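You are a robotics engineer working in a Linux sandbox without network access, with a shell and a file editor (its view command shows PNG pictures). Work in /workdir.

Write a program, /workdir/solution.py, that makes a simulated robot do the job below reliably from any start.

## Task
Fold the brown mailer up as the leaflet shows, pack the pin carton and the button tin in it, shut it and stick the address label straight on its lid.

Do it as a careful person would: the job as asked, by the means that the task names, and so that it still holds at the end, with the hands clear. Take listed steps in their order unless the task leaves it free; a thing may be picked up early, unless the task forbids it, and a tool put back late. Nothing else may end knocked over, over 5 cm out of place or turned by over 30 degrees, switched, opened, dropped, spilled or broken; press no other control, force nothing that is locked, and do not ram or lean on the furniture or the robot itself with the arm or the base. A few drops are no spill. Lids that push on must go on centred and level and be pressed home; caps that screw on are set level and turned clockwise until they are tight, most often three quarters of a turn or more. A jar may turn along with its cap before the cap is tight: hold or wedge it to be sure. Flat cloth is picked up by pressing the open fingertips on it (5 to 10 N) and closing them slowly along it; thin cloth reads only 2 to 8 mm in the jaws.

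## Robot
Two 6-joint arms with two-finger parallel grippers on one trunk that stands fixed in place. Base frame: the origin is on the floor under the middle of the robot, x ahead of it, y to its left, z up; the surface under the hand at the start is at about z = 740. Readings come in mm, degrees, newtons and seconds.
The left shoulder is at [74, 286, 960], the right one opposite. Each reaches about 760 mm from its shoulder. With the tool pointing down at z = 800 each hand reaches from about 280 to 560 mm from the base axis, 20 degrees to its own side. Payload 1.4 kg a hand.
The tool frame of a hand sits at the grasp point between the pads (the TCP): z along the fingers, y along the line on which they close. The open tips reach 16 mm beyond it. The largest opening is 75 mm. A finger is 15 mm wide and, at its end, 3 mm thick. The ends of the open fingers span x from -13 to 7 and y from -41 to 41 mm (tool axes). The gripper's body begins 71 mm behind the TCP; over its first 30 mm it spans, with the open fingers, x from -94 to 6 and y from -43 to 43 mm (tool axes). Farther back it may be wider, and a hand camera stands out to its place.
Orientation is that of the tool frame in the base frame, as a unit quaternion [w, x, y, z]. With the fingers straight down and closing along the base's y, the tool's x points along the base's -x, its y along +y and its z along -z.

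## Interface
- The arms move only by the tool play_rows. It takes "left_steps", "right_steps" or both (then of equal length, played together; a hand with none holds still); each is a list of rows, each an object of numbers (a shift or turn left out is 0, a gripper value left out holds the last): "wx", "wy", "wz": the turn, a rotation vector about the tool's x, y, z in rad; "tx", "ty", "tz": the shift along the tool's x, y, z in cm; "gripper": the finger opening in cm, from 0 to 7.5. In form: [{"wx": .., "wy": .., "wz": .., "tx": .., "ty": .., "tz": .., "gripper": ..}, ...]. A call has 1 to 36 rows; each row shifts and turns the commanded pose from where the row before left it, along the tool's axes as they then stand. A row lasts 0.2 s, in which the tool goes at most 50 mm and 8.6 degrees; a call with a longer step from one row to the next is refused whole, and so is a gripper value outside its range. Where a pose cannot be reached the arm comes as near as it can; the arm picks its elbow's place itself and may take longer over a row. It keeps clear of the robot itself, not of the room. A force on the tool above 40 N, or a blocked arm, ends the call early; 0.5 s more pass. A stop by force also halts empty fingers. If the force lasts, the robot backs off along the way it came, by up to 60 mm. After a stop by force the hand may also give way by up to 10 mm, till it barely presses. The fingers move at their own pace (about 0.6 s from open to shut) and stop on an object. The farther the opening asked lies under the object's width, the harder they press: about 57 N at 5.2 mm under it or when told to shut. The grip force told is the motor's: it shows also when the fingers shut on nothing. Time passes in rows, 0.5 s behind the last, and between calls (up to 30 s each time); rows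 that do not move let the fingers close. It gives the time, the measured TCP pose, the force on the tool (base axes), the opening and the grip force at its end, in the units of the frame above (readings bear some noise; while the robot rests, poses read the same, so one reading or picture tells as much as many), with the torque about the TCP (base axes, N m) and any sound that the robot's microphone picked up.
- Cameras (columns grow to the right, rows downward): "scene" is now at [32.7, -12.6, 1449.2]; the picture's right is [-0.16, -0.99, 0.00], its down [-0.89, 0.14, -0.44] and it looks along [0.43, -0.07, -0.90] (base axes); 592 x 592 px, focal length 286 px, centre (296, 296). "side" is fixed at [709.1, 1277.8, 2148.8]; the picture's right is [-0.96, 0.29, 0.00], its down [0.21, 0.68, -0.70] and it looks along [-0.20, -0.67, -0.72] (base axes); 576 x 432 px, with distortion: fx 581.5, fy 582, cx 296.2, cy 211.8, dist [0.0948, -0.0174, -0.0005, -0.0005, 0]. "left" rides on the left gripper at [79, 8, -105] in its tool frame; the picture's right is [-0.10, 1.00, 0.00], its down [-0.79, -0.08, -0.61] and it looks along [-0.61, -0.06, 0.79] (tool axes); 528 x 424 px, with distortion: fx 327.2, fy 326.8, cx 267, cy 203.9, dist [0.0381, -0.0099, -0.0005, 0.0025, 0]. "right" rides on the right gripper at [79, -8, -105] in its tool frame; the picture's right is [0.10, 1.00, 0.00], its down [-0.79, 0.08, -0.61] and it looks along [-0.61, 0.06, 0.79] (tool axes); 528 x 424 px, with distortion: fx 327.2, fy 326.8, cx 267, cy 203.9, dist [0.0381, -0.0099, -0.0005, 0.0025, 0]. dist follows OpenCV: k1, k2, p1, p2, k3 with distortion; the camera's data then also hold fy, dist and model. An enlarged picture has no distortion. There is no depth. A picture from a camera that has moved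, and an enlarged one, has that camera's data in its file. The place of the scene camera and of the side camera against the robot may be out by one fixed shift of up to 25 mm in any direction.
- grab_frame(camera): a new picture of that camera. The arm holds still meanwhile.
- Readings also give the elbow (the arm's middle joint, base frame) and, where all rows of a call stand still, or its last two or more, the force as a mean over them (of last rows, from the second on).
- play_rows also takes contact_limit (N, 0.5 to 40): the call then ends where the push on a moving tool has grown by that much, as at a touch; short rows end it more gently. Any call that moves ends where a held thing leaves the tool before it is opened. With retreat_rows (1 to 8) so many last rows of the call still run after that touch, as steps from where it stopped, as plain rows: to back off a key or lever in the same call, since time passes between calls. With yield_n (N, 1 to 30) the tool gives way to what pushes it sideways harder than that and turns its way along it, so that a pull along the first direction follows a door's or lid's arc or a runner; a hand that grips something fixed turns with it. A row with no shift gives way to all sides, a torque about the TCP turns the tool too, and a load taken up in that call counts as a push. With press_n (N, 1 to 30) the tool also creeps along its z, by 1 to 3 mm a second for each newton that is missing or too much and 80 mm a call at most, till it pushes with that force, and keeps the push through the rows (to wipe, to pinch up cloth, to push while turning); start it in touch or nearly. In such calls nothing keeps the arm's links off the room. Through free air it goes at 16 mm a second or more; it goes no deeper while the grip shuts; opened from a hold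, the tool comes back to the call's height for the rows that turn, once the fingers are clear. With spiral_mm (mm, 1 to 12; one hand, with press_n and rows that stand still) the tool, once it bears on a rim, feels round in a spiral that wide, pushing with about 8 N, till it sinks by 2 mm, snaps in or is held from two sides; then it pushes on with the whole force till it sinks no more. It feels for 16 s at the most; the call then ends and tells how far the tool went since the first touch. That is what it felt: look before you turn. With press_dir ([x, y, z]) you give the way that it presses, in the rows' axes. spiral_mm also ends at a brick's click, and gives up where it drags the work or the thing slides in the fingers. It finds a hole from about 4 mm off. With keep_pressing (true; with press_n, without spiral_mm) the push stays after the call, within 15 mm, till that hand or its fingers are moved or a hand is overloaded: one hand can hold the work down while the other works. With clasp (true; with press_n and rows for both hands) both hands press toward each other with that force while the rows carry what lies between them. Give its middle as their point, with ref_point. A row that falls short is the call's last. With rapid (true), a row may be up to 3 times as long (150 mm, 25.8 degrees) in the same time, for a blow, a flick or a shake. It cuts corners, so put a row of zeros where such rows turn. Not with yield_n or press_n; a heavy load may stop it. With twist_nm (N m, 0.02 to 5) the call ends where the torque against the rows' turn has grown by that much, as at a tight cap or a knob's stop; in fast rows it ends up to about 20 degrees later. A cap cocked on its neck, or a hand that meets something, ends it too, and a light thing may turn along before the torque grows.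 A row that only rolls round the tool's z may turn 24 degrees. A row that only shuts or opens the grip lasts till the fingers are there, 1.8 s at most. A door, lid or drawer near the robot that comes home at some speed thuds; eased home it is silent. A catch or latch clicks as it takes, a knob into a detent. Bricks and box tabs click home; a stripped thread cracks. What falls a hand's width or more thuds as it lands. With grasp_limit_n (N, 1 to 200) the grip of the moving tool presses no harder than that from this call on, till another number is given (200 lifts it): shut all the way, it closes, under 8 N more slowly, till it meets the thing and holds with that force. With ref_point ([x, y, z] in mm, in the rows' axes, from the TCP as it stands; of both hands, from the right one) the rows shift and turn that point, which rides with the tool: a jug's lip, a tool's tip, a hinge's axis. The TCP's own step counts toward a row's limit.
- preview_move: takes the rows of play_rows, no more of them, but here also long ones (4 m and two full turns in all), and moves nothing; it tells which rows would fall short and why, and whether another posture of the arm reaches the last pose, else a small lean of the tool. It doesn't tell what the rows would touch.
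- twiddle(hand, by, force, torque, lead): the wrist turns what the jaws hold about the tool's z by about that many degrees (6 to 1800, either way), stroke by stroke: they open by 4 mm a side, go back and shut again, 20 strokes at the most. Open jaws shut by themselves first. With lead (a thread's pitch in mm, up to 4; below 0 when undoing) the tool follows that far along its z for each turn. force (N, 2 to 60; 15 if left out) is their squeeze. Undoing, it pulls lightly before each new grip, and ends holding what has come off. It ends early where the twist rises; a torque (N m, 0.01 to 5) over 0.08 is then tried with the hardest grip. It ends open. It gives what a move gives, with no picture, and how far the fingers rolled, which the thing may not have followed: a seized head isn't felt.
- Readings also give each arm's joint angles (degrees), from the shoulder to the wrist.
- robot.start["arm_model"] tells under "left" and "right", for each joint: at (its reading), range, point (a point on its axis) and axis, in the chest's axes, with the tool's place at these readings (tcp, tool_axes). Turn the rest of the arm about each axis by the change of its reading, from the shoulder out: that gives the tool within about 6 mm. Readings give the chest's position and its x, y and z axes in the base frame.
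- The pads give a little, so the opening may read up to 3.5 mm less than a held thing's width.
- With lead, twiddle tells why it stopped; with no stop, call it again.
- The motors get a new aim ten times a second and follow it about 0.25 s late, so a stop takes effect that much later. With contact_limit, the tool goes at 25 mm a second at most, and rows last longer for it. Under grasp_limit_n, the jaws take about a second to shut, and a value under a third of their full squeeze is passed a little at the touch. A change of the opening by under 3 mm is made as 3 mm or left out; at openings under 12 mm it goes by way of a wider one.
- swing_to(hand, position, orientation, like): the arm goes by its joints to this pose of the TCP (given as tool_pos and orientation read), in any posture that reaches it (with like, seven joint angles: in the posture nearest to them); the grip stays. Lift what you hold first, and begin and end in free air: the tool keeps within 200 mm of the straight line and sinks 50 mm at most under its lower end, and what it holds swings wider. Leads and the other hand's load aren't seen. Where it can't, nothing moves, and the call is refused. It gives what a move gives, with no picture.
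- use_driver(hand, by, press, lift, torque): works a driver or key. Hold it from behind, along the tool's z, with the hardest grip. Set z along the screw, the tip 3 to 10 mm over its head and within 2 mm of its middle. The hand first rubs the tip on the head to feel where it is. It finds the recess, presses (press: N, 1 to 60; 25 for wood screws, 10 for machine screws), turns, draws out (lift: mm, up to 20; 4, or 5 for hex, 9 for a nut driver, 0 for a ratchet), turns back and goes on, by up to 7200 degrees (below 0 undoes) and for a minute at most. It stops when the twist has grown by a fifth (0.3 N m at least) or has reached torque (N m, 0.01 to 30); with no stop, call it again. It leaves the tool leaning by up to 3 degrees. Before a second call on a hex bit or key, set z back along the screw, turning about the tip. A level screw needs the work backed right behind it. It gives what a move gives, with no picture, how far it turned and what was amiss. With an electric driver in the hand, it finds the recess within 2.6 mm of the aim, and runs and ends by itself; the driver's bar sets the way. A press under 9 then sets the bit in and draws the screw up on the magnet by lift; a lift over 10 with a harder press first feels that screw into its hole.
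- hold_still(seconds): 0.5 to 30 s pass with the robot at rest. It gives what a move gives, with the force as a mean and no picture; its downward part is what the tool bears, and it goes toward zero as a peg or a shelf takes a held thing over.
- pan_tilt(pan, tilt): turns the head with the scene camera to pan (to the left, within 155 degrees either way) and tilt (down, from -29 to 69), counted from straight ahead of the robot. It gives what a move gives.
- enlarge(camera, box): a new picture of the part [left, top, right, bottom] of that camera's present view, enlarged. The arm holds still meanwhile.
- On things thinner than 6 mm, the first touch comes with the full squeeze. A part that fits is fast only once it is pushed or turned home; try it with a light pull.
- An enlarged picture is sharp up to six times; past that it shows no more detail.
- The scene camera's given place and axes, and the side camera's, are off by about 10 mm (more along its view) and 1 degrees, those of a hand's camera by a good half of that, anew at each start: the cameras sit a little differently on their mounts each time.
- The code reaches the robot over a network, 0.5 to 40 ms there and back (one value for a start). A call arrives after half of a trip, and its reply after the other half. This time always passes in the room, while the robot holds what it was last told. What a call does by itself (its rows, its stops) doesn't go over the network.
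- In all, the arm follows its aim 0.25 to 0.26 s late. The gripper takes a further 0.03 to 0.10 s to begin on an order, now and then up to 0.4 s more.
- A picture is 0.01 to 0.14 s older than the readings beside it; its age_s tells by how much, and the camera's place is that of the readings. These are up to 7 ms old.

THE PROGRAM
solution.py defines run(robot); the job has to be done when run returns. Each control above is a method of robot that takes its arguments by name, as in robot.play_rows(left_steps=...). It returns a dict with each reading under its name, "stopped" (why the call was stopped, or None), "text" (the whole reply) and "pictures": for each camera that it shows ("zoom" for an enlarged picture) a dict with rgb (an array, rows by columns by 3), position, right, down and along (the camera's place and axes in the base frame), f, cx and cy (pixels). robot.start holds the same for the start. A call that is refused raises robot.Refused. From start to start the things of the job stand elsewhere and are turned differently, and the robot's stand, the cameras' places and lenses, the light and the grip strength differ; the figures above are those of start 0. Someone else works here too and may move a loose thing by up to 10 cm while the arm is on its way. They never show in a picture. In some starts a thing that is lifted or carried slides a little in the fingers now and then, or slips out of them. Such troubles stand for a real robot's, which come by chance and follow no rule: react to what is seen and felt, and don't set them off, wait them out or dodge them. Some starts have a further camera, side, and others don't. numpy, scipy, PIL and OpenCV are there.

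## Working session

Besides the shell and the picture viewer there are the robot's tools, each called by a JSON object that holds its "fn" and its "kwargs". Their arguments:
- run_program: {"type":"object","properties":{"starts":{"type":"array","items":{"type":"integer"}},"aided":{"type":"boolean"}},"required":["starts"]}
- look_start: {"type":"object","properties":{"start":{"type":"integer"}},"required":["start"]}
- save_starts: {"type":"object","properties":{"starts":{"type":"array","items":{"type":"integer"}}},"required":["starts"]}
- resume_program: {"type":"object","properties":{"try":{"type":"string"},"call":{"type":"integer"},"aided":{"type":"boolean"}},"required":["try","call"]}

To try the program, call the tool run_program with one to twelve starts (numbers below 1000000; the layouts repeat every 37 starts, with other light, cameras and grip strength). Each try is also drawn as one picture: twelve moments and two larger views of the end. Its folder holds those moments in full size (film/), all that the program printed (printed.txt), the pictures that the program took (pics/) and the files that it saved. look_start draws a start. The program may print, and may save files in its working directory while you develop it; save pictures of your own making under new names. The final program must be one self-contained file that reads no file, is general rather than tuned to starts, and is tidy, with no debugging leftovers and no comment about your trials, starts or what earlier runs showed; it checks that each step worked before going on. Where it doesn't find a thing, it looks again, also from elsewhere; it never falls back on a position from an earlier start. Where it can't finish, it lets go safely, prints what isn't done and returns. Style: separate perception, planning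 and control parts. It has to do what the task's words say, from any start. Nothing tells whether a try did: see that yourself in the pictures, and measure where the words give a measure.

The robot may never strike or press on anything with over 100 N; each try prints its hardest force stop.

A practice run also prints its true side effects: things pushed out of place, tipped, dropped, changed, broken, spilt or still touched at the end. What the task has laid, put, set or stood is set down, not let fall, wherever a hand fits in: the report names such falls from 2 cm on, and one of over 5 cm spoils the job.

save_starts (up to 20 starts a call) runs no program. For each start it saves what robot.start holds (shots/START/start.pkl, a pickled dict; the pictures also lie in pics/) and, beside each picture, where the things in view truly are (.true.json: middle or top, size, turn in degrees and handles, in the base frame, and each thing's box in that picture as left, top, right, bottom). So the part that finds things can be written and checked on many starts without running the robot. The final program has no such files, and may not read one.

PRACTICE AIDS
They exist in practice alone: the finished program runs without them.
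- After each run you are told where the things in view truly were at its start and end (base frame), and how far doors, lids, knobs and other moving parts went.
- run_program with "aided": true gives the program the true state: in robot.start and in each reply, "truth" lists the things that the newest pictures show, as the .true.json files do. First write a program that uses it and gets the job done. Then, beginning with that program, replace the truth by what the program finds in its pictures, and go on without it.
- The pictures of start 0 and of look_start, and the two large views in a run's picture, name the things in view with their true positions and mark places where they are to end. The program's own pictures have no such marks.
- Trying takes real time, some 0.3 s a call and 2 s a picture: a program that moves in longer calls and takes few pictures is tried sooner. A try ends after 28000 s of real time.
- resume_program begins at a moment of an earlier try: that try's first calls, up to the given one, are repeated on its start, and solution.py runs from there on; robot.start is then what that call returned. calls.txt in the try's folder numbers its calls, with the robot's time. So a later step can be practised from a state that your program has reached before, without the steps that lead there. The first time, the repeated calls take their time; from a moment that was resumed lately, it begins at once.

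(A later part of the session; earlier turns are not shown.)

```bash
cd /workdir && ls && cat src/g_hands.py
```

```text
__pycache__
dev
exp
mk.sh
off.txt
old
pics
runs
shots
solution.py
src
start0


# =========================================================================== control: working with the hands

class Hands:
    """Carries plans out."""

    def __init__(self, motion, eyes, planner):
        self.motion, self.eyes, self.planner = motion, eyes, planner
        self.world, self.arms, self.busy = planner.world, planner.arms, planner.busy

    def way_to(self, arm, goal, opening, load=None):
        """Rows that lead through free air to the joint readings goal; the other arm is parked if it bars the way."""
        try:
            return np.vstack([arm.aim, self.planner.path(arm, goal, opening, load)])
        except Trouble:
            other = self.planner.other(arm)
            if other in self.busy:
                raise
            self.motion.glide(other, self.planner.path(other, self.planner.parked(other), other.opening), other.opening)
            return np.vstack([arm.aim, self.planner.path(arm, goal, opening, load)])

    def travel(self, arm, goal, opening=75):
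        """Take an arm through free air to the joint readings goal."""
        for _ in range(2):
            if np.abs(goal - arm.aim).max() < 1e-3:
                return
            narrow = min(opening, arm.opening)
            rows = self.way_to(arm, goal, narrow)
            if self.motion.glide(arm, np.vstack([rows[1:], goal]), [narrow] * (len(rows) - 1) + [opening]):
                return self.motion.trim(arm, 0.7)
            self.motion.glide(arm, rows[norm(rows - arm.q).argmin()::-1][:4], narrow)
        raise Trouble(f"the {arm.hand} arm is blocked")

    def carry(self, arm, pose, load):
        """Take a hand and the points of its load to a pose; False if the robot stopped on the way."""
        self.busy.add(arm)
        return self.motion.glide(arm, self.way_to(arm, arm.reach(pose)[0], arm.opening, load)[1:], 0, carrying=True)

    def park(self, arm):
        self.travel(arm, self.planner.parked(arm))

    def make_way(self, arm, poses):
        """Park the other arm if it stands where an arm is to go."""
        other = self.planner.other(arm)
        if other not in self.busy and apart(arm.balls(arm.reach(poses)[0], 75), other.standing).min() < 50:
            self.park(other)

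    def go(self, arm, goal):
        self.make_way(arm, arm.pose_at(goal))
        self.travel(arm, goal)

    def back_off(self, arm):
        """Let go, and draw the fingers out the way they point."""
        opening = min(75, arm.opening + 16) if arm.opening > 1.2 else 0
        self.busy.discard(arm)
        for _ in range(3):
            out = frame(15 * EZ) @ arm.aimed @ frame(-65 * EZ)
            self.motion.play({arm: [(arm.aim, opening)] * 3})
            if self.motion.glide(arm, arm.reach(between(arm.aimed, out, 12, 6))[0], opening):
                return

    def let_go(self):
        for arm in sorted(self.busy, key=lambda arm: -arm.pose[2, 3]):
            self.back_off(arm)

    def work(self, arm, steps, move=np.eye(4)):
        """Follow steps that are given against the mailer's base, displaced by a move, and back off if that fails."""
        done = self.motion.follow(arm, steps, move @ self.world.mailer.base)
        if not done:
            self.back_off(arm)
        return done

    def mailer_stays(self, arm):
        """Glance at the mailer before a hand touches it; False if it has been moved by more than a stroke can allow for."""
        before = self.world.mailer
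        views = [self.eyes.view("scene", widened(before.corners, 110)), self.eyes.view(arm.hand)]
        self.world.mailer = displaced(views, before)
        return self.world.mailer.offset(before) < 18

    def begin(self, arm, stroke, check=None):
        """Bring a hand to a stroke's first step and, if check agrees there, do its work; if False, the hand is clear."""
        try:
            self.travel(arm, arm.reach(self.world.mailer.base @ stroke.poses[0])[0], stroke.openings[0])
        except Trouble:
            return False
        if check and not check(arm):
            return False
        self.busy.add(arm)
        return self.work(arm, stroke.work[1:])

    def finish(self, arm, stroke, move=np.eye(4)):
        done = self.work(arm, stroke.leave, move)
        self.busy.discard(arm)
        return done

    def perform(self, plan, check=None):
        """Do a stroke, with the other hand holding the mailer or out of the way; False if it was broken off.

        check tells a hand that has come near whether its goal is still in place, if that is not the mailer.
        """
        world, before, (arm, stroke, helper, hold) = self.world, self.world.mailer, plan
        check = check or self.mailer_stays

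        def expect(step):
            folds = step.shape.folds if step.shape else {}
            world.mailer = world.mailer.but(**{name: angle for name, angle in folds.items() if angle != before[name]})

        self.make_way(helper or arm, before.base @ (hold or stroke).poses)
        if hold:
            if not self.begin(helper, hold, check):
                return False
            expect(hold.work[-1])
        pressed = hold and len(hold.footing)
        done = self.begin(arm, stroke, None if pressed else check) and self.finish(arm, stroke)
        if done:
            expect(stroke.leave[-1])
        if hold:
            self.make_way(helper, before.base @ hold.poses)
            self.finish(helper, hold)
            expect(hold.leave[-1])
        world.mailer = world.mailer.but(heel=0)
        return done

    def drag(self, strokes):
        """Slide the mailer under the fingertips of both hands."""
        self.make_way(self.arms[0], self.world.mailer.base @ strokes[self.arms[0]].poses[:3])
        pressing = list(takewhile(lambda arm: self.begin(arm, strokes[arm], self.mailer_stays), self.arms))
        base = self.world.mailer.base

        def catching_up(arm):
            last, rest = strokes[arm].leave[-4:-2]
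            lag = (apply(last.pose, TIP) - apply(inverse(base) @ arm.pose, TIP)) * [1, 1, 0]
            return [last._replace(pose=frame(unit(lag) * min(norm(lag), 30)) @ last.pose), rest]
        done = (len(pressing) == 2 and self.motion.follow_together({arm: strokes[arm].leave[:-3] for arm in pressing}, base)
                and self.motion.follow_together({arm: catching_up(arm) for arm in pressing}, base))
        for arm in pressing:
            if done:
                self.work(arm, strokes[arm].leave[-2:])
            else:
                self.back_off(arm)
        self.busy.clear()
        return done


# =========================================================================== control: looking about

class Lookout:
    """Brings the cameras to where they see something, and keeps the world up to date."""

    def __init__(self, hands):
        self.eyes, self.hands, self.planner, self.world, self.arms = hands.eyes, hands, hands.planner, hands.world, hands.arms
        self.seen = None  # the mailer at the last look

    def watch(self, aside=0):
        """Put both hands where their cameras overlook the mailer."""
        goals = {arm: self.planner.vantage(arm, aside) for arm in self.arms}
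        for arm in sorted(goals, key=lambda arm: -apart(arm.balls(goals[arm], 75), self.planner.other(arm).standing)[0]):
            self.hands.go(arm, goals[arm])

    def overviews(self):
        """Views of the table, first from the fixed cameras and then from the hands as they go over it."""
        for camera in self.eyes.fixed:
            yield self.eyes.view(camera, rectangle(700, 1400) + [500, 0, TABLE])
        for (x, y), arm in product(((430, 330), (430, 80), (300, 480), (560, 400)), self.arms):
            self.hands.go(arm, self.planner.looks_down(arm, np.array([x, y * arm.side, TABLE]), (400, 460))[0])
            yield self.eyes.view(arm.hand)

    def find_blank(self):
        found = []
        for view in self.overviews():
            found.append(locate([view], Mailer([410, 40, 0]), 270, 180))
            mailer, share = max(found, key=lambda each: each[1])
            if share > (0.6 if len(found) < 5 else 0.35):
                return mailer
        raise Trouble("the mailer is not to be seen")

    def sight_blank(self, camera, within):
        """A camera's frame against the flat mailer, with its covariance."""
        mailer = self.world.mailer
        view = self.eyes.view(camera, widened(mailer.corners, within) if camera in self.eyes.fixed else None)
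        view.T = mailer.base @ inverse(locate([view], mailer, within, 0)[0].base) @ view.T
        spread = camera_by_blank(view, mailer)
        return inverse(mailer.base) @ view.T, spread

    def blank_in_scene(self):
        """The flat mailer as the scene camera sees it."""
        view = self.eyes.view("scene", widened(self.world.mailer.corners, 130))
        return locate([view], self.world.mailer, 130, 0)[0]

    def calibrate(self):
        """Measure the errors of the arms and of the cameras, with the flat mailer as the target, which has to lie still."""
        world = self.world
        for _ in range(3):
            self.watch()
            world.mailer = self.find_blank()
            self.hands.park(self.arms[1])
            before = self.blank_in_scene()
            self.measure_arms()
            if self.blank_in_scene().offset(before) < 12:
                break
        for name in self.eyes.fixed:
            self.eyes.fixed[name] = world.mailer.base @ self.sight_blank(name, 60)[0]
        self.seen = world.mailer

    def measure_arms(self):
        world, sightings = self.world, []
        for arm in self.arms:
            for count, q in enumerate(self.planner.round_trip(arm, apply(world.mailer.base, 50 * EY), 12)):
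                self.hands.travel(arm, q)
                camera, spread = self.sight_blank(arm.hand, 90 if count < 4 else 45)
                if spread is not None:
                    sightings.append(Sighting(arm, arm.q, arm.way, camera, spread))
                    if count in (0, 3):
                        world.mailer = calibrate(self.arms, sightings, world.mailer)
            self.hands.park(arm)
        world.mailer = calibrate(self.arms, sightings, world.mailer)

    def survey(self):
        """Find the table's edge and all that stands on it."""
        views = list(islice(self.overviews(), len(self.eyes.fixed) + 2))
        self.world.edge = find_table_edge(views)
        self.world.things["leaflet"] = find_leaflet(views) or self.world.things["leaflet"]
        self.find_label()
        for name in ITEMS:
            self.find_item(name)

    def spot(self, view, name, near, within):
        view.hide(self.world.things["leaflet"])
        return find_thing(view, name, near, within)

    def find(self, name, z, last, tolerance):
        """Frame of a thing, which is looked for from close by: where it was last seen, then wherever it seems to be."""
        def guesses():
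            if last is not None:
                yield np.r_[last[:2, 3], z]
            for view in self.overviews():
                T, error = self.spot(view, name, [420, 0, z], 680)
                if error < 18:
                    yield T[:3, 3]

        for near in guesses():
            arm = min(self.arms, key=lambda arm: norm(arm.shoulder - near))
            for q in self.planner.looks_down(arm, near, (240, 290)):
                self.hands.go(arm, q)
                view = self.eyes.view(arm.hand, widened(near[None], 130))
                T, error = self.spot(view, name, near, 150)
                if error < tolerance:
                    fitted, share = fit_thing([view], name, T, [0, 0, 3, 5, 5, 0])
                    if share > 0.6:
                        return fitted if name in ITEMS else T
        raise Trouble(f"the {name} is not to be seen")

    def find_item(self, name):
        world, last = self.world, self.world.things.get(name)
        packed = last is not None and world.mailer.holds(last)
        T = self.find(name, TABLE + ITEM_HEIGHT / 2 + CARD * packed, last and last.T, 16)
        world.things[name] = Prism(T, rectangle(*ITEMS[name]), ITEM_HEIGHT)

    def find_label(self):
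        world = self.world
        world.label = self.find("label", TABLE + FEEDER_HEIGHT, world.label, 5)
        world.things["feeder"] = Prism(world.label @ frame([0, 28, -FEEDER_HEIGHT / 2]), rectangle(120, 143), FEEDER_HEIGHT)

    def still_at(self, arm, name, T):
        """Whether a hand that has come near a thing sees it where it was."""
        seen, share = fit_thing([self.eyes.view(arm.hand, widened(T[None, :3, 3], 110))], name, T, [0, 0, 8, 15, 15, 0])
        far, angle = gap(T, seen)
        return share > 0.6 and far < (9 if name in ITEMS else 16) and angle < 9

    def grip_on(self, arm, name, grip):
        """The tool's frame against the item that it holds, which may have slid between the fingers."""
        view, T = self.eyes.view(arm.hand), arm.pose @ inverse(grip)
        away = np.sign((T - view.T)[:3, 3] @ T[:3, 0])  # the far half of its top mirrors the room
        view.hide(Prism(T @ frame(40 * away * EX), rectangle(90, 70), ITEM_HEIGHT))
        seen, share = fit_thing([view], name, T, [0, 1.5, 0, 8, 1, 2])
        return inverse(seen) @ arm.pose if share > 0.6 else grip

    def label_in(self, arm, grip):
        """Frame of the label that a hand holds over the mailer, or None if it is not there."""
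        world, T = self.world, arm.pose @ inverse(peeled(0, 0, *grip))
        points = widened(np.vstack([world.mailer.corners, T[:3, 3]]), 40)
        views = [self.eyes.view(camera, points) for camera in self.eyes.lenses if camera != arm.hand]
        box = fit_shape(views, world.mailer, {}, (4, 3, 2))
        T, share = fit_thing(views, "label", T, [6, 3, 6, 8, 8, 5])
        return world.mailer.base @ inverse(box.base) @ T if share > 0.6 else None

    def label_on_lid(self):
        """Frame of the label against its place on the lid, or None if it is not seen there."""
        seat = self.world.mailer.base @ label_seat(self.world.mailer)
        views = [self.eyes.view(camera, widened(seat[None, :3, 3], 110)) for camera in self.eyes.lenses]
        T, share = fit_thing(views, "label", seat, [0, 0, 8, 15, 15, 2])
        return inverse(seat) @ T if share > 0.6 and gap(seat, T)[0] < 60 else None

    def look(self):
        """See where the mailer is and how it is folded; if it is not made out, look again from elsewhere."""
        world, around, best = self.world, 60, (0.6, None)
        for aside in (0, 20, -25, 35, 0):
            self.watch(aside)
            views = [self.eyes.view(camera, widened(world.mailer.corners, around)) for camera in self.eyes.lenses]
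            mailer, share = track(views, self.seen, world.mailer)
            if share > 0.75 and mailer.offset(world.mailer) < 70 and around == 60:
                best = share, mailer
                break
            if share > 0.6:
                best, world.mailer, around = max(best, (share, mailer), key=lambda each: each[0]), world.mailer.but(mailer.place), 60
            else:
                world.mailer, around = locate(views, world.mailer, 240, 180)[0], 220 if around == 60 else 60
        if best[1] is None:
            raise Trouble("the mailer cannot be made out")
        self.seen = world.mailer = best[1]
```

```bash
cd /workdir && cat src/h_job.py
```

```text
# =========================================================================== control: the job

class Job:
    """Does the steps one after the other, and looks after each whether it has worked."""

    def __init__(self, robot):
        self.motion, self.world = Motion(robot), World()
        self.arms = self.motion.arms
        self.planner = Planner(self.world, self.arms)
        self.hands = Hands(self.motion, Eyes(robot, self.arms), self.planner)
        self.lookout = Lookout(self.hands)
        self.packed = []  # the corners of the items in the mailer, against its base
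        self.tried = 0  # strokes made so far for the step in hand

    @property
    def mailer(self):
        return self.world.mailer

    def slide(self, route):
        """Slide the mailer along a route, as far as the hands can go."""
        plan, place = self.planner.tow(route)
        if plan:
            done = self.hands.perform(plan)
        else:
            strokes, place = self.planner.drag(route)
            if not strokes:
                self.planner.shunned.extend(route[1:])
                return
            done = self.hands.drag(strokes)
        if done:
            self.world.mailer = self.mailer.but(place)
        self.lookout.look()

    def attempts(self, count):
        """Count some attempts, with more and more liberty to do things in another way."""
        for attempt in range(count):
            self.planner.whim = 5 * attempt
            yield attempt

    def prepare(self, what, ways, **options):
        """A plan for one of the strokes that ways gives, the mailer being slid to where it can be made."""
        self.planner.shunned.clear()
        for _ in range(10):
            strokes, holds = ways()
            plan = self.planner.here(strokes, holds, **options)
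            if plan:
                return plan
            route = self.planner.route(strokes, holds, 24, **options)
            if route is None:
                break
            self.slide(route)
            self.planner.whim += 3
        raise Trouble("there is no room on the table for " + what)

    def level(self):
        """A mailer that has tipped onto its lid is patted down; if it tips again, its back wall is folded further."""
        for attempt in range(3):
            if self.mailer["rear"] > 4:
                self.hands.perform(self.prepare("setting the mailer down", lambda: (
                    wall_pushes(self.mailer.but(rear=0), "back", 100) if attempt else (pats(self.mailer), None))))
                self.lookout.look()

    def achieve(self, what, done, ways, tries=6):
        """Repeat the strokes that ways gives until done says so."""
        for self.tried in self.attempts(tries):
            self.level()
            if done():
                return
            self.hands.perform(self.prepare(what, ways))
            self.lookout.look()
        if not done():
            raise Trouble(what + " did not work")

    def set_up(self):
        self.lookout.calibrate()
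        self.lookout.survey()
        self.lookout.look()

    def lay_out(self):
        """Turn the flat mailer so that its front is about towards the robot; later steps slide it on as they need."""
        for _ in self.attempts(6):
            route = self.planner.route(front_folds(self.mailer.but(front=45), [59]))
            if route is None or norm((route[-1] - route[0]) * [1, 1, 3]) < 70:
                return
            self.slide(route)

    def raise_walls(self):
        """The back wall is half raised first, as a low lid tips the mailer and an upright one is in the hands' way."""
        def lift(name, least):
            self.achieve(f"lifting the {name} wall", lambda: self.mailer[name] > least,
                         lambda: (lifts(self.mailer, name), None), 8)

        def push(name, least, top):
            self.achieve(f"folding the {name} wall", lambda: self.mailer[name] > least,
                         lambda: wall_pushes(self.mailer, name, top + min(2 * self.tried, 7)))
        lift("back", 27)
        lift("front", 39)
        self.achieve("folding the front wall", lambda: self.mailer["front"] > 62, lambda: (front_folds(self.mailer), None), 4)
        push("back", 42, 100)
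        push("front", 75, 149)
        push("back", 83, 149)

    def turn_ears(self):
        for name in ("back_earR", "front_earR", "back_earL", "front_earL"):
            self.achieve("turning an ear in", lambda: self.mailer[name] > 68,
                         lambda: ear_pushes(self.mailer, name), 6)

    def close_sides(self):
        for letter in "LRLR":
            if not self.mailer.side_is_home(letter):
                self.close_side(letter)

    def close_side(self, letter):
        """A side that looks closed, but whose tabs were not heard to click, is pressed twice more."""
        def done():
            return self.mailer.side_is_home(letter) and (self.motion.clicks > clicks or len(pressings) > 1)

        def ways():
            for ear in ("back_ear" + letter, "front_ear" + letter):
                if self.mailer[ear] < 58:
                    return ear_pushes(self.mailer, ear)
            if self.mailer["outer" + letter] < 32:
                return side_lifts(self.mailer, letter)
            lean = self.mailer["back"] + self.mailer["lid"] / 2
            loose = not any(map(self.mailer.side_is_home, "LR"))
            if loose and not 84.5 < lean < 90 and not {self.tried - 2, self.tried - 1} <= settings:
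                settings.add(self.tried)
                return back_settings(self.mailer)
            if self.mailer.side_is_home(letter):
                pressings.add(self.tried)
            return roll_overs(self.mailer, letter)
        settings, pressings, clicks = set(), set(), self.motion.clicks
        self.achieve("closing a side", done, ways, 10)

    def pack(self, name, x, squeeze):
        """Set an item down in the mailer, x to the right of its middle, holding it with a force of squeeze."""
        def picks(arm):
            plans = {pitch: self.planner.here(item_picks(self.mailer, things[name], pitch, squeeze), spare=[name], arms=[arm])
                     for pitch in ITEM_PITCHES}
            return {pitch: plan for pitch, plan in plans.items() if plan}

        def ways():
            drops.update({drop: pitch for pitch in pitches for drop in item_drops(self.mailer, name, item_grip(pitch), squeeze, x)})
            return list(drops), None

        def in_place(arm):
            return confirmed or self.lookout.still_at(arm, name, things[name].T)

        things = self.world.things
        for attempt in self.attempts(10):
            before, drops = things[name], {}
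            self.lookout.find_item(name)
            confirmed = attempt > 0 and gap(before.T, things[name].T)[0] < 5
            if self.mailer.holds(things[name]):
                item = things.pop(name)
                self.packed.append(apply(inverse(self.mailer.base) @ item.T, item.outline))
                return
            arm = max(self.arms, key=lambda arm: len(picks(arm)))
            pitches = list(picks(arm))
            if pitches:
                drop = self.prepare("packing", ways, spare=ITEMS, arms=[arm])
                self.hands.make_way(arm, self.mailer.base @ drop.stroke.poses)
                pick = picks(arm).get(drops[drop.stroke])
                if pick and self.hands.perform(pick, check=in_place):
                    self.transfer(name, pick, x, squeeze)
            elif attempt % 2 == 0 and norm((self.mailer.place - self.planner.HANDY)[:2]) > 130:  # it may be in the hand's way
                route = self.planner.route(item_drops(self.mailer, name, item_grip(ITEM_PITCHES[1]), squeeze, x), away=80)
                if route is not None:
                    self.slide(route)
            else:
                plan, shift = self.planner.fetch(name)
                if self.hands.perform(plan, check=in_place):
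                    things[name] = things[name].at(frame(shift) @ things[name].T)
        raise Trouble(f"packing the {name} did not work")

    def transfer(self, name, pick, x, squeeze):
        """Carry an item that has been picked up into the mailer; if that cannot be done, put it back."""
        arm, base, item = pick.arm, self.mailer.base, self.world.things.pop(name)
        grip = inverse(item.T) @ base @ pick.stroke.work[-1].pose
        try:
            self.set_down(arm, name, grip, x, squeeze)
            T = arm.pose @ inverse(grip)
            item = item.at(level_frame([*T[:2, 3], bearing(T[:3, 0])], item.T[2, 3]))
        except Trouble:
            self.hands.carry(arm, base @ pick.stroke.poses[-1], item_load(name, grip))
            self.motion.follow(arm, pick.stroke.work[::-1], base)
        finally:
            self.world.things[name] = item
        self.hands.busy.discard(arm)

    def set_down(self, arm, name, grip, x, squeeze):
        """Lower a held item into the mailer and let go of it, unless it slips out on the way."""
        def holding():
            return abs(arm.opening - ITEMS[name][1]) < 6

        def planned(grip):
            return self.planner.here(item_drops(self.mailer, name, grip, squeeze, x, floor), spare=ITEMS, arms=[arm])

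        floor = ITEM_HEIGHT * any((corners[:, 0] * np.sign(x)).max() > 4 for corners in self.packed)
        for _ in range(4):
            plan = planned(grip)
            if not (holding() and plan):
                break
            self.hands.make_way(arm, self.mailer.base @ plan.stroke.poses)
            arrived = self.hands.carry(arm, self.mailer.base @ plan.stroke.poses[0], item_load(name, grip))
            if arrived and self.hands.mailer_stays(arm):
                drop = (planned(self.lookout.grip_on(arm, name, grip)) or plan).stroke
                if holding() and self.motion.follow(arm, [step._replace(opening=0) for step in drop.work], self.mailer.base):
                    self.hands.finish(arm, drop)
                    return
        if arm.opening > 8:
            raise Trouble(f"the {name} cannot be set down")

    def fold_wing(self, letter):
        self.achieve("folding a wing", lambda: self.mailer["wing" + letter] > 90 - 2 * self.tried,
                     lambda: (wing_folds(self.mailer, letter), wall_holds(self.mailer, self.mailer)), 4)

    def fold_tuck(self):
        """The tuck flap is to keep enough of its fold to be guided in, and enough spring to keep the lid shut."""
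        self.achieve("folding the tuck flap", lambda: self.mailer["tuck"] > 57 - self.tried,
                     lambda: tuck_folds(self.mailer, 112 + 3 * self.tried))

    def shut_lid(self):
        def ways():
            if self.mailer["lid"] > 63 and self.mailer["tuck"] > 85:
                return lid_presses(self.mailer), None
            return lid_raisings(self.mailer) if self.mailer["lid"] > 30 else tuck_ins(self.mailer)
        self.achieve("shutting the lid", lambda: self.mailer["lid"] > 87, ways, 6)

    def take_label(self):
        """Peel the label off its feeder; gives the hand's grip on it and the plan for pressing it on, or None."""
        def picks(arm):
            plans = {grip: self.planner.here(label_picks(self.mailer, label, grip), spare=["feeder"], arms=[arm])
                     for grip in LABEL_GRIPS}
            return {grip: plan for grip, plan in plans.items() if plan}

        def ways():
            lays.update({lay: grip for grip in grips for lay in label_lays(self.mailer, grip, grips[grip].stroke.merit)})
            return label_dabs(self.mailer, [(0, 22)]), list(lays)

        def in_place(arm):
            return self.tried > 0 and gap(before, label)[0] < 5 or self.lookout.still_at(arm, "label", label)

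        before = self.world.label
        self.lookout.find_label()
        label, lays = self.world.label, {}
        arm = max(self.arms, key=lambda arm: len(picks(arm)))
        grips = picks(arm)
        if not grips:
            raise Trouble("the label is out of reach")
        plan = self.prepare("sticking the label on", ways, arms=[self.planner.other(arm)])
        pick = picks(arm).get(lays[plan.hold])
        if pick and (self.hands.perform(pick, check=in_place) or arm.opening < 3):
            return lays[plan.hold], plan
        return None

    def lay_label(self, grip, plan):
        """Bring the held label square over its place, lay it on and press it, and let go; False if it is not in the hand."""
        presser, press, arm, lay = plan
        move, load = np.eye(4), TIP + [[-30, 0, LABEL_FREE], [30, 0, LABEL_FREE]]
        for _ in range(3):
            self.hands.make_way(arm, self.mailer.base @ lay.poses)
            if self.hands.carry(arm, self.mailer.base @ lay.poses[0], load) and self.hands.mailer_stays(arm):
                break
        self.hands.travel(presser, self.planner.vantage(presser, 20))
        for _ in range(5):
            self.motion.follow(arm, [lay.work[1]._replace(exact=False)], move @ self.mailer.base)
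            label = self.lookout.label_in(arm, grip)
            if label is None:
                self.hands.back_off(arm)
                return False
            more = squaring(self.mailer, label)
            far, angle = gap(label, more @ label)
            if far < 4 and angle < 1.2:
                break
            move = blend(move, more @ move, 0.8)
        if self.hands.work(arm, lay.work[2:], move):
            pressing = self.hands.begin(presser, press)
            self.hands.finish(arm, lay, move)
            if pressing:
                self.hands.finish(presser, press)
        return True

    def stick_label(self):
        spots, taken = list(product((-18, 18), (34, 17, 0, -17, -35))), None
        for self.tried in self.attempts(5):
            if self.lookout.label_on_lid() is None:
                try:
                    taken = self.take_label()
                except Trouble:
                    if not taken:  # else it may still cling to a finger
                        raise
                if taken:
                    self.lay_label(*taken)
                self.lookout.look()
            elif self.hands.perform(self.prepare("pressing the label on", lambda: (label_dabs(self.mailer, spots), None))):
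                self.lookout.look()
                label = self.lookout.label_on_lid()
                if label is not None and abs(bearing(label[:3, 0])) < 6:
                    return
                break
        raise Trouble("the label does not lie straight on the lid")

    def stand_clear(self):
        self.hands.let_go()
        for arm in self.arms:
            self.hands.go(arm, self.planner.parked(arm))

    def steps(self):
        """What is to be done, in the leaflet's order."""
        return {
            "finding the things": self.set_up,
            "laying the mailer out": self.lay_out,
            "raising the front and back walls": self.raise_walls,
            "turning the ears in": self.turn_ears,
            "closing the sides": self.close_sides,
            "packing the button tin": lambda: self.pack("button tin", 34, 12),
            "packing the pin carton": lambda: self.pack("pin carton", -32, 6),
            "folding the right wing": lambda: self.fold_wing("R"),
            "folding the tuck flap": self.fold_tuck,
            "folding the left wing": lambda: self.fold_wing("L"),
            "shutting the lid": self.shut_lid,
            "sticking the label on": self.stick_label,
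            "seeing that the lid stays shut": self.shut_lid,
        }


def run(robot):
    job, troubles = Job(robot), (Trouble, robot.Refused)
    left = job.steps()
    try:
        for name, step in list(left.items()):
            try:
                step()
            except troubles:
                job.hands.let_go()
                if job.lookout.seen:
                    job.lookout.look()
                step()
            del left[name]
    except troubles as trouble:
        print(f"Stopped: {trouble}. Not done: {', '.join(left)}.")
    try:
        job.stand_clear()
    except troubles as trouble:
        print(f"The hands are not parked: {trouble}.")
```

```bash
cd /workdir && cat src/c_see.py; ls runs/140_start41; cat runs/140_start41/printed.txt | cut -c1-250 | head -40
```

```text
# =========================================================================== perception: pictures

# Tints, as log(red / green) and log(blue / green), once a camera's colours are balanced on the table.
TABLE_TINT = np.array([-0.11, -0.29])


def tint_of(colours):
    logs = np.log(colours + 4)
    return logs[..., ::2] - logs[..., 1:2]


def soft_step(values, low, high):
    return np.clip((values - low) / (high - low), 0, 1)


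def unclipped(rgb):
    """A picture's colours, with the red and the green restored that overexposed card has lost."""
    red, green, blue = cv2.split(rgb.astype(np.float32))
    green += np.maximum(1.31 * blue - green, 0) * soft_step(np.minimum(red, green), 243, 250) * soft_step(blue, 228, 218)
    red += np.maximum(1.19 * green - red, 0) * soft_step(red, 238, 248) * soft_step(blue / (green + 1), 0.86, 0.82)
    return cv2.merge([red, green, blue])


def table_grid(xs, ys, z=TABLE):
    return np.stack(np.meshgrid(xs, ys, z, indexing="ij"), -1)[:, :, 0].astype(float)


class View:
    """A picture without distortion, the frame of its camera, and where the robot is not in the way."""

    def __init__(self, picture, T, robot_balls=(), balance=None):
        self.T, self.f, self.middle = T, picture["f"], np.array([picture["cx"], picture["cy"]]) - 0.5
        self.colours = cv2.GaussianBlur(unclipped(picture["rgb"]), (0, 0), 0.8)
        self.free = np.ones(self.colours.shape[:2], np.uint8)
        for balls, part in product(robot_balls, Arm.PARTS):
            self.cover(balls[part], 1.15 * Arm.RADII[part] + 1.5)
        self.balance = self.table_balance() if balance is None else balance
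        self.colours *= 1 if self.balance is None else self.balance
        self.tint = tint_of(self.colours)

    def cover(self, centres, radii):
        ahead = self.depth(centres) > radii + 12
        rim = turn(EZ, np.arange(0, 360, 30))[..., 0] @ self.T[:3, :3].T
        if ahead.any():
            pixels = self.project(centres[ahead, None] + radii[ahead, None, None] * rim).reshape(-1, 2)
            cv2.fillConvexPoly(self.free, cv2.convexHull(np.clip(pixels, -9000, 9000).astype(np.int32)), 0)

    def hide(self, solid):
        """Leave out of account what a solid covers."""
        rim = np.vstack([solid.outline, along_outline(solid.outline, 40)[0]])
        corners = apply(solid.T, np.vstack([rim + share * solid.thickness * EZ for share in np.linspace(-0.5, 0.5, 5)]))
        self.cover(corners, np.full(len(corners), 3))

    def table_balance(self):
        """Factors that give the table, as the commonest greenish colour, its usual tint and brightness, if it is in view."""
        grid = table_grid(np.arange(330, 700, 4), np.arange(-560, 560, 4))
        colours = self.at(self.colours, grid)[self.at(self.free, grid) > 0]
        tints = tint_of(colours)
        near = norm(tints - TABLE_TINT) < 0.2
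        if near.sum() < 300:
            return None
        for _ in range(3):
            near = norm(tints - np.median(tints[near], 0)) < 0.07
        return 110 * np.exp([TABLE_TINT[0], 0, TABLE_TINT[1]]) / np.median(colours[near], 0)

    def depth(self, points):
        return (points - self.T[:3, 3]) @ self.T[:3, 2]

    def project(self, points):
        local = (points - self.T[:3, 3]) @ self.T[:3, :3]
        return local[..., :2] / np.maximum(local[..., 2:], 1) * self.f + self.middle

    def rays(self, pixels):
        return (pixels - self.middle) / self.f @ self.T[:3, :2].T + self.T[:3, 2]

    def pick(self, image, pixels):
        """Values of an image at the nearest pixels; zero outside it and where the robot is."""
        rows, columns = self.free.shape
        u, v = np.moveaxis(np.rint(pixels).astype(int), -1, 0)
        inside = (u >= 0) & (u < columns) & (v >= 0) & (v < rows)
        u, v = u * inside, v * inside
        return (image[v, u].T * (inside * self.free[v, u]).T).T

    def at(self, image, points):
        return self.pick(image, self.project(points))

    @cached_property
    def card(self):
        """From 0 to 1, how much each pixel looks like card."""
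        red, blue = np.moveaxis(self.tint, -1, 0)
        return soft_step(red - blue, 0.33, 0.44) * soft_step(red, 0.07, 0.14)

    @cached_property
    def table(self):
        return soft_step(norm(self.tint - TABLE_TINT), 0.16, 0.08)

    @cached_property
    def brown(self):
        """How much of the card's colour there is in each pixel: none in the table, in grey and in the card's cut edges."""
        return self.colours @ np.float32([1, -0.6, -0.4])

    @cached_property
    def evidence(self):
        """At half size, from 0 to 1: the card's outline facing in each of 16 directions, then lines on the card in each of 8."""
        def slopes(image):
            return cv2.resize(np.dstack(np.gradient(image)[::-1]), None, fx=0.5, fy=0.5, interpolation=cv2.INTER_AREA)
        rims, lines = slopes(cv2.GaussianBlur(self.card, (0, 0), 1.3)), slopes(np.log(self.colours[..., :2].mean(2) + 12))
        lines -= cv2.medianBlur(np.dstack([lines, lines]), 5)[..., :2]
        lines *= cv2.resize(cv2.dilate(self.card, np.ones((7, 7))), lines.shape[1::-1])[..., None]
        ways = turn(EZ, np.arange(16) * 22.5)[:, :2, :2].astype(np.float32)
        layers = [soft_step(-rims @ way[:, 0] - 1.5 * abs(rims @ way[:, 1]), 0.015, 0.08) for way in ways]
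        layers += [soft_step(abs(lines @ way[:, 0]) - 1.5 * abs(lines @ way[:, 1]), 0.006, 0.025) for way in ways[:8]]
        return cv2.GaussianBlur(cv2.dilate(np.dstack(layers), np.ones((3, 3))), (0, 0), 0.8)


# =========================================================================== perception: the mailer

class Blank:
    """Points along the panels' edges and on their faces, and a chart of the panels with a cell for each mm."""

    CORNER = np.array([-220, -120])

    def __init__(self):
        self.chart = np.full((400, 440), -1, np.int8)
        rims = []
        for index, (_, _, _, outline) in enumerate(PANELS.values()):
            cv2.fillPoly(self.chart, [np.rint(outline[:, :2] - self.CORNER).astype(np.int32)], index)
            points, normals = along_outline(outline, 6, 2)
            rims.append(np.c_[points, normals, np.full(len(points), index)])
        rims = np.vstack(rims)
        rims = rims[(abs(rims[:, 0]) < 214) | (abs(abs(rims[:, 1]) - 29) > 12)]  # the tabs are left out
        self.points, self.normals, self.panel = rims[:, :3], rims[:, 3:6], rims[:, 6].astype(int)
        rows, columns = np.nonzero(self.chart[::12, ::12] >= 0)
        self.faces = np.c_[12 * np.c_[columns, rows] + self.CORNER, 0 * rows]
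        self.face_panel = self.chart[12 * rows, 12 * columns]
        self.hanging = np.array([[each in hanging_on(name) for name in PANELS] for each in PANELS])

    def hits(self, frames, eye, rays):
        """For each panel and ray, at what depth they meet; infinite where they do not."""
        local = frames[:, :3, :3].transpose(0, 2, 1)
        eyes, rays = local @ (eye - frames[:, :3, 3])[..., None], local @ rays.T
        depth = -eyes[:, 2] / (rays[:, 2] + 1e-9)
        x, y = (np.clip(eyes[:, i] + depth * rays[:, i] - self.CORNER[i] + 0.5, 0, size - 1).astype(int)
                for i, size in enumerate(self.chart.shape[::-1]))
        return np.where(self.chart[y, x] == np.arange(len(frames))[:, None], depth, np.inf)


BLANK = Blank()
Edges = namedtuple("Edges", "panel points pixels outward length bare")
Edges.__doc__ = """Points on the edges that a view should show; bare ones have no card behind them."""


def panel_frames(mailer):
    return mailer.base @ mailer.frames


def placed(frames, points):
    return np.einsum("nij,nj->ni", frames[:, :3, :3], points) + frames[:, :3, 3]


def visible_edges(view, frames):
    eye, own = view.T[:3, 3], frames[BLANK.panel]
    points, faces = placed(own, BLANK.points), own[:, :3, 2]
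    facing = np.sign(((eye - points) * faces).sum(1))[:, None]
    points = points + facing * faces * CARD / 2
    tangents = own[:, :3, 1] * BLANK.normals[:, :1] - own[:, :3, 0] * BLANK.normals[:, 1:2]
    pixels, depth = view.project(points), view.depth(points)
    along = (view.project(points + tangents) - pixels) * facing
    outward, scale = unit(along)[:, ::-1] * [-1, 1], view.f / depth
    middles = view.project(points - facing * faces * CARD / 2)
    inside, outside = (BLANK.hits(frames, eye, view.rays(middles + mm * scale[:, None] * outward)) for mm in (-2.5, 3.5))
    behind, far = frames[outside.argmin(0), :3], outside.min(0)
    flush = (abs((behind[..., 2] * faces).sum(1)) > 0.85) & (abs(((points - behind[..., 3]) * behind[..., 2]).sum(1)) < 3)
    flush &= np.isfinite(far)
    seen = (inside.argmin(0) == BLANK.panel) & np.isfinite(inside.min(0)) & ~flush & (far > depth - 6)
    seen &= view.pick(view.free, pixels) > 0
    return Edges(*(each[seen] for each in (BLANK.panel, points, pixels, outward, norm(along) / scale, np.isinf(far))))


def measure_edges(view, edges, reach):
    """For each edge point, how far outward (mm) the picture shows the edge, in what direction, and how surely."""
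    scale, offsets = view.f / view.depth(edges.points), np.linspace(-reach - 1, reach + 1, int(4 * reach) + 9)
    pixels = edges.pixels[:, None] + (offsets * scale[:, None])[..., None] * edges.outward[:, None]
    inner, outer = (map_coordinates(view.brown, (pixels + step * edges.outward[:, None]).T[::-1], order=1, mode="nearest").T
                    for step in (-1.2, 1.2))
    fall = np.where(edges.bare[:, None], inner - outer, np.maximum(inner - outer, 0.7 * (outer - inner)))
    fall *= view.pick(view.card, pixels - 3 * edges.outward[:, None]) > 0.3
    rows, best = np.arange(len(fall)), (fall * (1 - 0.5 * abs(offsets) / reach))[:, 1:-1].argmax(1) + 1
    a, b, c = (fall[rows, best + i] for i in (-1, 0, 1))
    found = offsets[best] + (offsets[1] - offsets[0]) * np.clip((a - c) / np.minimum(2 * (a - 2 * b + c), -1e-6), -1, 1)
    sure = soft_step(b / (np.maximum(inner, outer)[rows, best].clip(0) + 8), 0.05, 0.2) * (abs(found) < reach)
    rays = view.rays(edges.pixels)
    across = view.rays(edges.pixels + edges.outward) - rays
    direction = unit(np.cross(rays, np.cross(across, view.T[:3, 2])))
    return found * (direction * unit(across)).sum(1), direction, sure * edges.length * np.where(edges.bare, 1, 0.5)


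def twist_rates(points, directions, centre):
    """How far points move along directions for each part of a small turn about a centre, and of a shift."""
    return np.c_[np.cross(points - centre, directions), directions]


def twist_about(centre, six):
    return frame(centre) @ small_frame(six) @ frame(-centre)


def likely_place(views, mailer, places):
    """That one of the places at which most of the mailer lies on what looks like card, and the share that does."""
    points = placed(mailer.frames[BLANK.face_panel], BLANK.faces)[::2]
    shares = []
    for chunk in np.array_split(places, len(places) // 2000 + 1):
        bases = level_frame(chunk, TABLE + CARD / 2)
        spots = points @ bases[:, :3, :3].transpose(0, 2, 1) + bases[:, None, :3, 3]
        shares.append(np.mean([view.at(view.card - (1 + view.table) / 2, spots).mean(1) for view in views], 0))
    shares = np.concatenate(shares)
    return places[shares.argmax()], 2 * shares.max()


def places_around(place, mm, degrees, count=9, turns=9):
    shifts = np.linspace(-mm, mm, count)
    return place + np.array(list(product(shifts, shifts, np.linspace(-degrees, degrees, turns))))


def locate(views, mailer, mm, degrees):
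    """Where the mailer lies, within so many mm and degrees of where it is thought to, and how well that fits."""
    found = []
    for yaw in np.arange(-(degrees // 30), degrees // 30 + 1) * 30:
        place = mailer.place + yaw * EZ
        for search in ((mm, 10, 2 * int(mm / 30) + 3, 3), (18, 9, 7, 7), (5, 2, 5, 5)):
            place, share = likely_place(views, mailer, places_around(place, *search))
        found.append((share, tuple(place)))
    share, place = max(found)
    return mailer.but(place), share


def camera_by_blank(view, mailer):
    """Move a view's camera to where it must be to see the mailer as it does.

    Gives the covariance of that frame about the mailer's base, or None if too little of the mailer is seen.
    """
    centre, frames = mailer.base[:3, 3], panel_frames(mailer)
    for reach in (22, 16, 12, 8, 5, 3, 2, 2):
        edges = visible_edges(view, frames)
        if len(edges.panel) < 60:
            return None
        misses, directions, sure = measure_edges(view, edges, reach)
        rates, step = twist_rates(edges.points, directions, centre), np.zeros(6)
        for _ in range(4):
            weighted = rates.T * sure / (1 + ((misses - rates @ step) / (reach / 5)) ** 2)
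            information = weighted @ rates + np.diag([300] * 3 + [0.002] * 3)
            step = np.linalg.solve(information, weighted @ misses)
        view.T = inverse(twist_about(centre, step)) @ view.T
    return np.linalg.inv(information) if sure @ (abs(misses) < 1) > 0.6 * edges.length.sum() else None


# =========================================================================== perception: calibration

Sighting = namedtuple("Sighting", "arm q way camera spread")


def calibrate(arms, sightings, mailer):
    """Fit the arms' errors and the mailer's place to sightings, which hold camera frames against the mailer's base."""
    expected = np.r_[np.radians([0.5, 0.5, 0.5, 2.5, 2.5, 2.5, 0.35, 0.35, 0.35]), 4, 4, 9, 7, 7, 4]
    noise = np.diag(np.r_[np.radians([0.08] * 3), [0.5] * 3] ** 2)
    weights = [np.linalg.inv(np.linalg.cholesky(each.spread + noise)) for each in sightings]

    def misses(values):
        for arm, errors in zip(arms, values[3:].reshape(2, -1) * expected):
            arm.offsets, arm.mount_error, arm.shift = np.split(errors, [6, 12])
        base, rows = mailer.but(mailer.place + values[:3]).base, []
        for (arm, q, way, camera, _), weight in zip(sightings, weights):
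            miss = base @ camera @ inverse(arm.camera_at(q, way))
            six = weight @ np.r_[rotvec(miss), apply(miss, base[:3, 3]) - base[:3, 3]]
            rows.append(six / (1 + norm(six) / 12) ** 0.6)
        return np.r_[np.ravel(rows), values[3:], values[:3] / 40]

    values = least_squares(misses, np.zeros(33), method="lm", xtol=1e-4, ftol=1e-4).x
    misses(values)
    return mailer.but(mailer.place + values[:3])


# =========================================================================== perception: the other things

def looks_like(view, name):
    """Where a view shows the colour of an item, or of paper: masks for different light, the second of which holds in any."""
    red, blue = np.moveaxis(view.tint, -1, 0)
    if name == "pin carton":
        return [(red > least) & (blue > -cast) & (view.colours[..., 0] > light)
                for least, cast, light in ((0.2, 0.12, 40), (0.09, 0.12, 70), (-0.01, 0.12, 170), (-0.04, 0.16, 115), (0.35, 0.22, 30))]
    if name == "button tin":
        return [(red < most) & (blue > least) & (blue < 0.08) & (view.colours[..., 1] > light)
                for most, least, light in ((-0.35, -0.22, 25), (-0.22, -0.22, 25), (-0.05, -0.19, 55), (-0.02, -0.12, 110))]
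    white = (red - blue < 0.3) & (red + np.clip(blue + 0.2, 0, 0.14) > -0.06)
    return [white & (view.colours[..., 2] > light) for light in (115, 75, 170)]


def outlines(mask):
    return cv2.findContours(mask, cv2.RETR_EXTERNAL, cv2.CHAIN_APPROX_SIMPLE)[0]


def find_patches(view, name, size, plane, within):
    """Frames of the rectangles of a thing's colour in a plane, near its origin, and how far (mm) their sides are from size."""
    cell = max(0.5, within / 250)
    steps = np.arange(-within, within, cell)
    masks = view.at(np.stack(looks_like(view, name), -1), apply(plane, table_grid(steps, steps, 0)))
    speck, *gaps = (cv2.getStructuringElement(cv2.MORPH_ELLIPSE, (int(mm / cell) | 1,) * 2) for mm in (11, 5, 28))
    found = []
    for mask, across in product(np.moveaxis(masks, -1, 0).astype(np.uint8, order="C"), gaps):
        mask = cv2.fillPoly(0 * mask, outlines(cv2.morphologyEx(mask, cv2.MORPH_CLOSE, across)), 1)
        for outline in outlines(cv2.morphologyEx(mask, cv2.MORPH_OPEN, speck)):
            middle, sides, yaw = cv2.minAreaRect(steps[outline[:, 0, ::-1]].astype(np.float32, order="C"))
            if (sides[0] > sides[1]) != (size[0] > size[1]):
                sides, yaw = sides[::-1], yaw + 90
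            inside = cv2.fillPoly(0 * mask, [outline], 1) > 0
            if inside.sum() * cell ** 2 > 0.65 * np.prod(sides) and masks[inside, 1].mean() > 0.02:
                found.append((plane @ level_frame([*middle, wrap(yaw, 180)], 0), abs(np.subtract(sides, size)).max()))
    return sorted(found, key=lambda each: each[1])


def find_thing(view, name, near, within):
    """Frame of an item or of the label, and its error in size; the label's y leads onto its dark feeder."""
    found = find_patches(view, name, ITEMS.get(name, LABEL), frame(near), within)
    if name not in ITEMS:
        red, blue = np.moveaxis(view.tint, -1, 0)
        grey = (blue > -0.1) & (abs(red) < 0.2) & (view.colours[..., 1] < 150)

        def on_feeder(T):
            return view.at(grey, apply(T, [[-42, 28, 0], [-42, 55, 0], [0, 60, 0], [42, 55, 0], [42, 28, 0]])).sum()
        found = [(max(T, T @ frame(rotation=turn(EZ, 180)), key=on_feeder), error) for T, error in found]
        found = [(T, error) for T, error in found if on_feeder(T) > 2]
    return found[0] if found else (None, np.inf)


def table_chart(views):
    """Cells of the table's plane, those in which some view shows the table, and those in which one shows paper."""
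    grid = table_grid(np.arange(100, 1000, 4), np.arange(-640, 640, 4))
    bare = np.any([view.at(view.table, grid) > 0.6 for view in views], 0).astype(np.uint8)
    bare = cv2.morphologyEx(cv2.morphologyEx(bare, cv2.MORPH_OPEN, np.ones((3, 9))), cv2.MORPH_CLOSE, np.ones((3, 7)))
    return grid, bare > 0, np.any([view.at(looks_like(view, "paper")[0], grid) for view in views], 0)


def find_table_edge(views):
    """The table's near edge, as a line (x, y, offset) with its normal pointing onto the table."""
    grid, bare, _ = table_chart(views)
    firsts = grid[bare.argmax(0), np.arange(bare.shape[1])][bare.any(0)]
    lines = np.array([[cosd(skew), sind(skew), -x] for skew in range(-16, 17) for x in range(110, 460, 3)])
    behind = lines[:, :2] @ firsts[:, :2].T + lines[:, 2:]
    return lines[((abs(behind) < 7).sum(1) - (behind < -12).sum(1)).argmax()]


def find_leaflet(views):
    """A solid round the leaflet, which stands on the table and leans back."""
    grid, bare, paper = table_chart(views)
    covered = cv2.morphologyEx((paper & ~bare & (grid[..., 0] > 520) & (abs(grid[..., 1]) < 480)).astype(np.uint8), cv2.MORPH_OPEN, np.ones((3, 3)))
    count, groups, sizes, _ = cv2.connectedComponentsWithStats(covered)
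    if count < 2 or sizes[1:, cv2.CC_STAT_AREA].max() < 900:
        return None
    cells = grid[groups == 1 + sizes[1:, cv2.CC_STAT_AREA].argmax()]
    cells = cells[cells[:, 0] < cells[:, 0].min() + 140]
    outline = cells[cv2.convexHull(cells[:, :2].astype(np.float32), returnPoints=False).ravel()]
    foot = outline[outline[:, 0].argmin()]
    return Prism(about(foot, EY, 15) @ frame(foot + 110 * EZ), outline - foot, 380)
calls.txt
ck122.txt
film
film.png
log.pkl
pics
printed.txt
solution.py
trace.txt
v0.jpg
v1.jpg
v10.jpg
v100.jpg
v101.jpg
v102.jpg
v103.jpg
v104.jpg
v105.jpg
v106.jpg
v107.jpg
v108.jpg
v109.jpg
v11.jpg
v110.jpg
v111.jpg
v112.jpg
v113.jpg
v114.jpg
v115.jpg
v116.jpg
v117.jpg
v118.jpg
v119.jpg
v12.jpg
v120.jpg
v121.jpg
v122.jpg
v13.jpg
v14.jpg
v15.jpg
v16.jpg
v17.jpg
v18.jpg
v19.jpg
v2.jpg
v20.jpg
v21.jpg
v22.jpg
v23.jpg
v24.jpg
v25.jpg
v26.jpg
v27.jpg
v28.jpg
v29.jpg
v3.jpg
v30.jpg
v31.jpg
v32.jpg
v33.jpg
v34.jpg
v35.jpg
v36.jpg
v37.jpg
v38.jpg
v39.jpg
v4.jpg
v40.jpg
v41.jpg
v42.jpg
v43.jpg
v44.jpg
v45.jpg
v46.jpg
v47.jpg
v48.jpg
v49.jpg
v5.jpg
v50.jpg
v51.jpg
v52.jpg
v53.jpg
v54.jpg
v55.jpg
v56.jpg
v57.jpg
v58.jpg
v59.jpg
v6.jpg
v60.jpg
v61.jpg
v62.jpg
v63.jpg
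v64.jpg
v65.jpg
v66.jpg
v67.jpg
v68.jpg
v69.jpg
v7.jpg
v70.jpg
v71.jpg
v72.jpg
v73.jpg
v74.jpg
v75.jpg
v76.jpg
v77.jpg
v78.jpg
v79.jpg
v8.jpg
v80.jpg
v81.jpg
v82.jpg
v83.jpg
v84.jpg
v85.jpg
v86.jpg
v87.jpg
v88.jpg
v89.jpg
v9.jpg
v90.jpg
v91.jpg
v92.jpg
v93.jpg
v94.jpg
v95.jpg
v96.jpg
v97.jpg
v98.jpg
v99.jpg
TROUBLE 189 the mailer cannot be made out
TROUBLE 219 the mailer cannot be made out
Stopped: the mailer cannot be made out. Not done: finding the things, laying the mailer out, raising the front and back walls, turning the ears in, closing the sides, packing the button tin, packing the pin carton, folding the right wing, folding the
END   label [-175. -183.   74.] -112 carton [185. 475.   7.] 120 on tin [ 16. 452.   7.] 126
real 890 cpu 203
```

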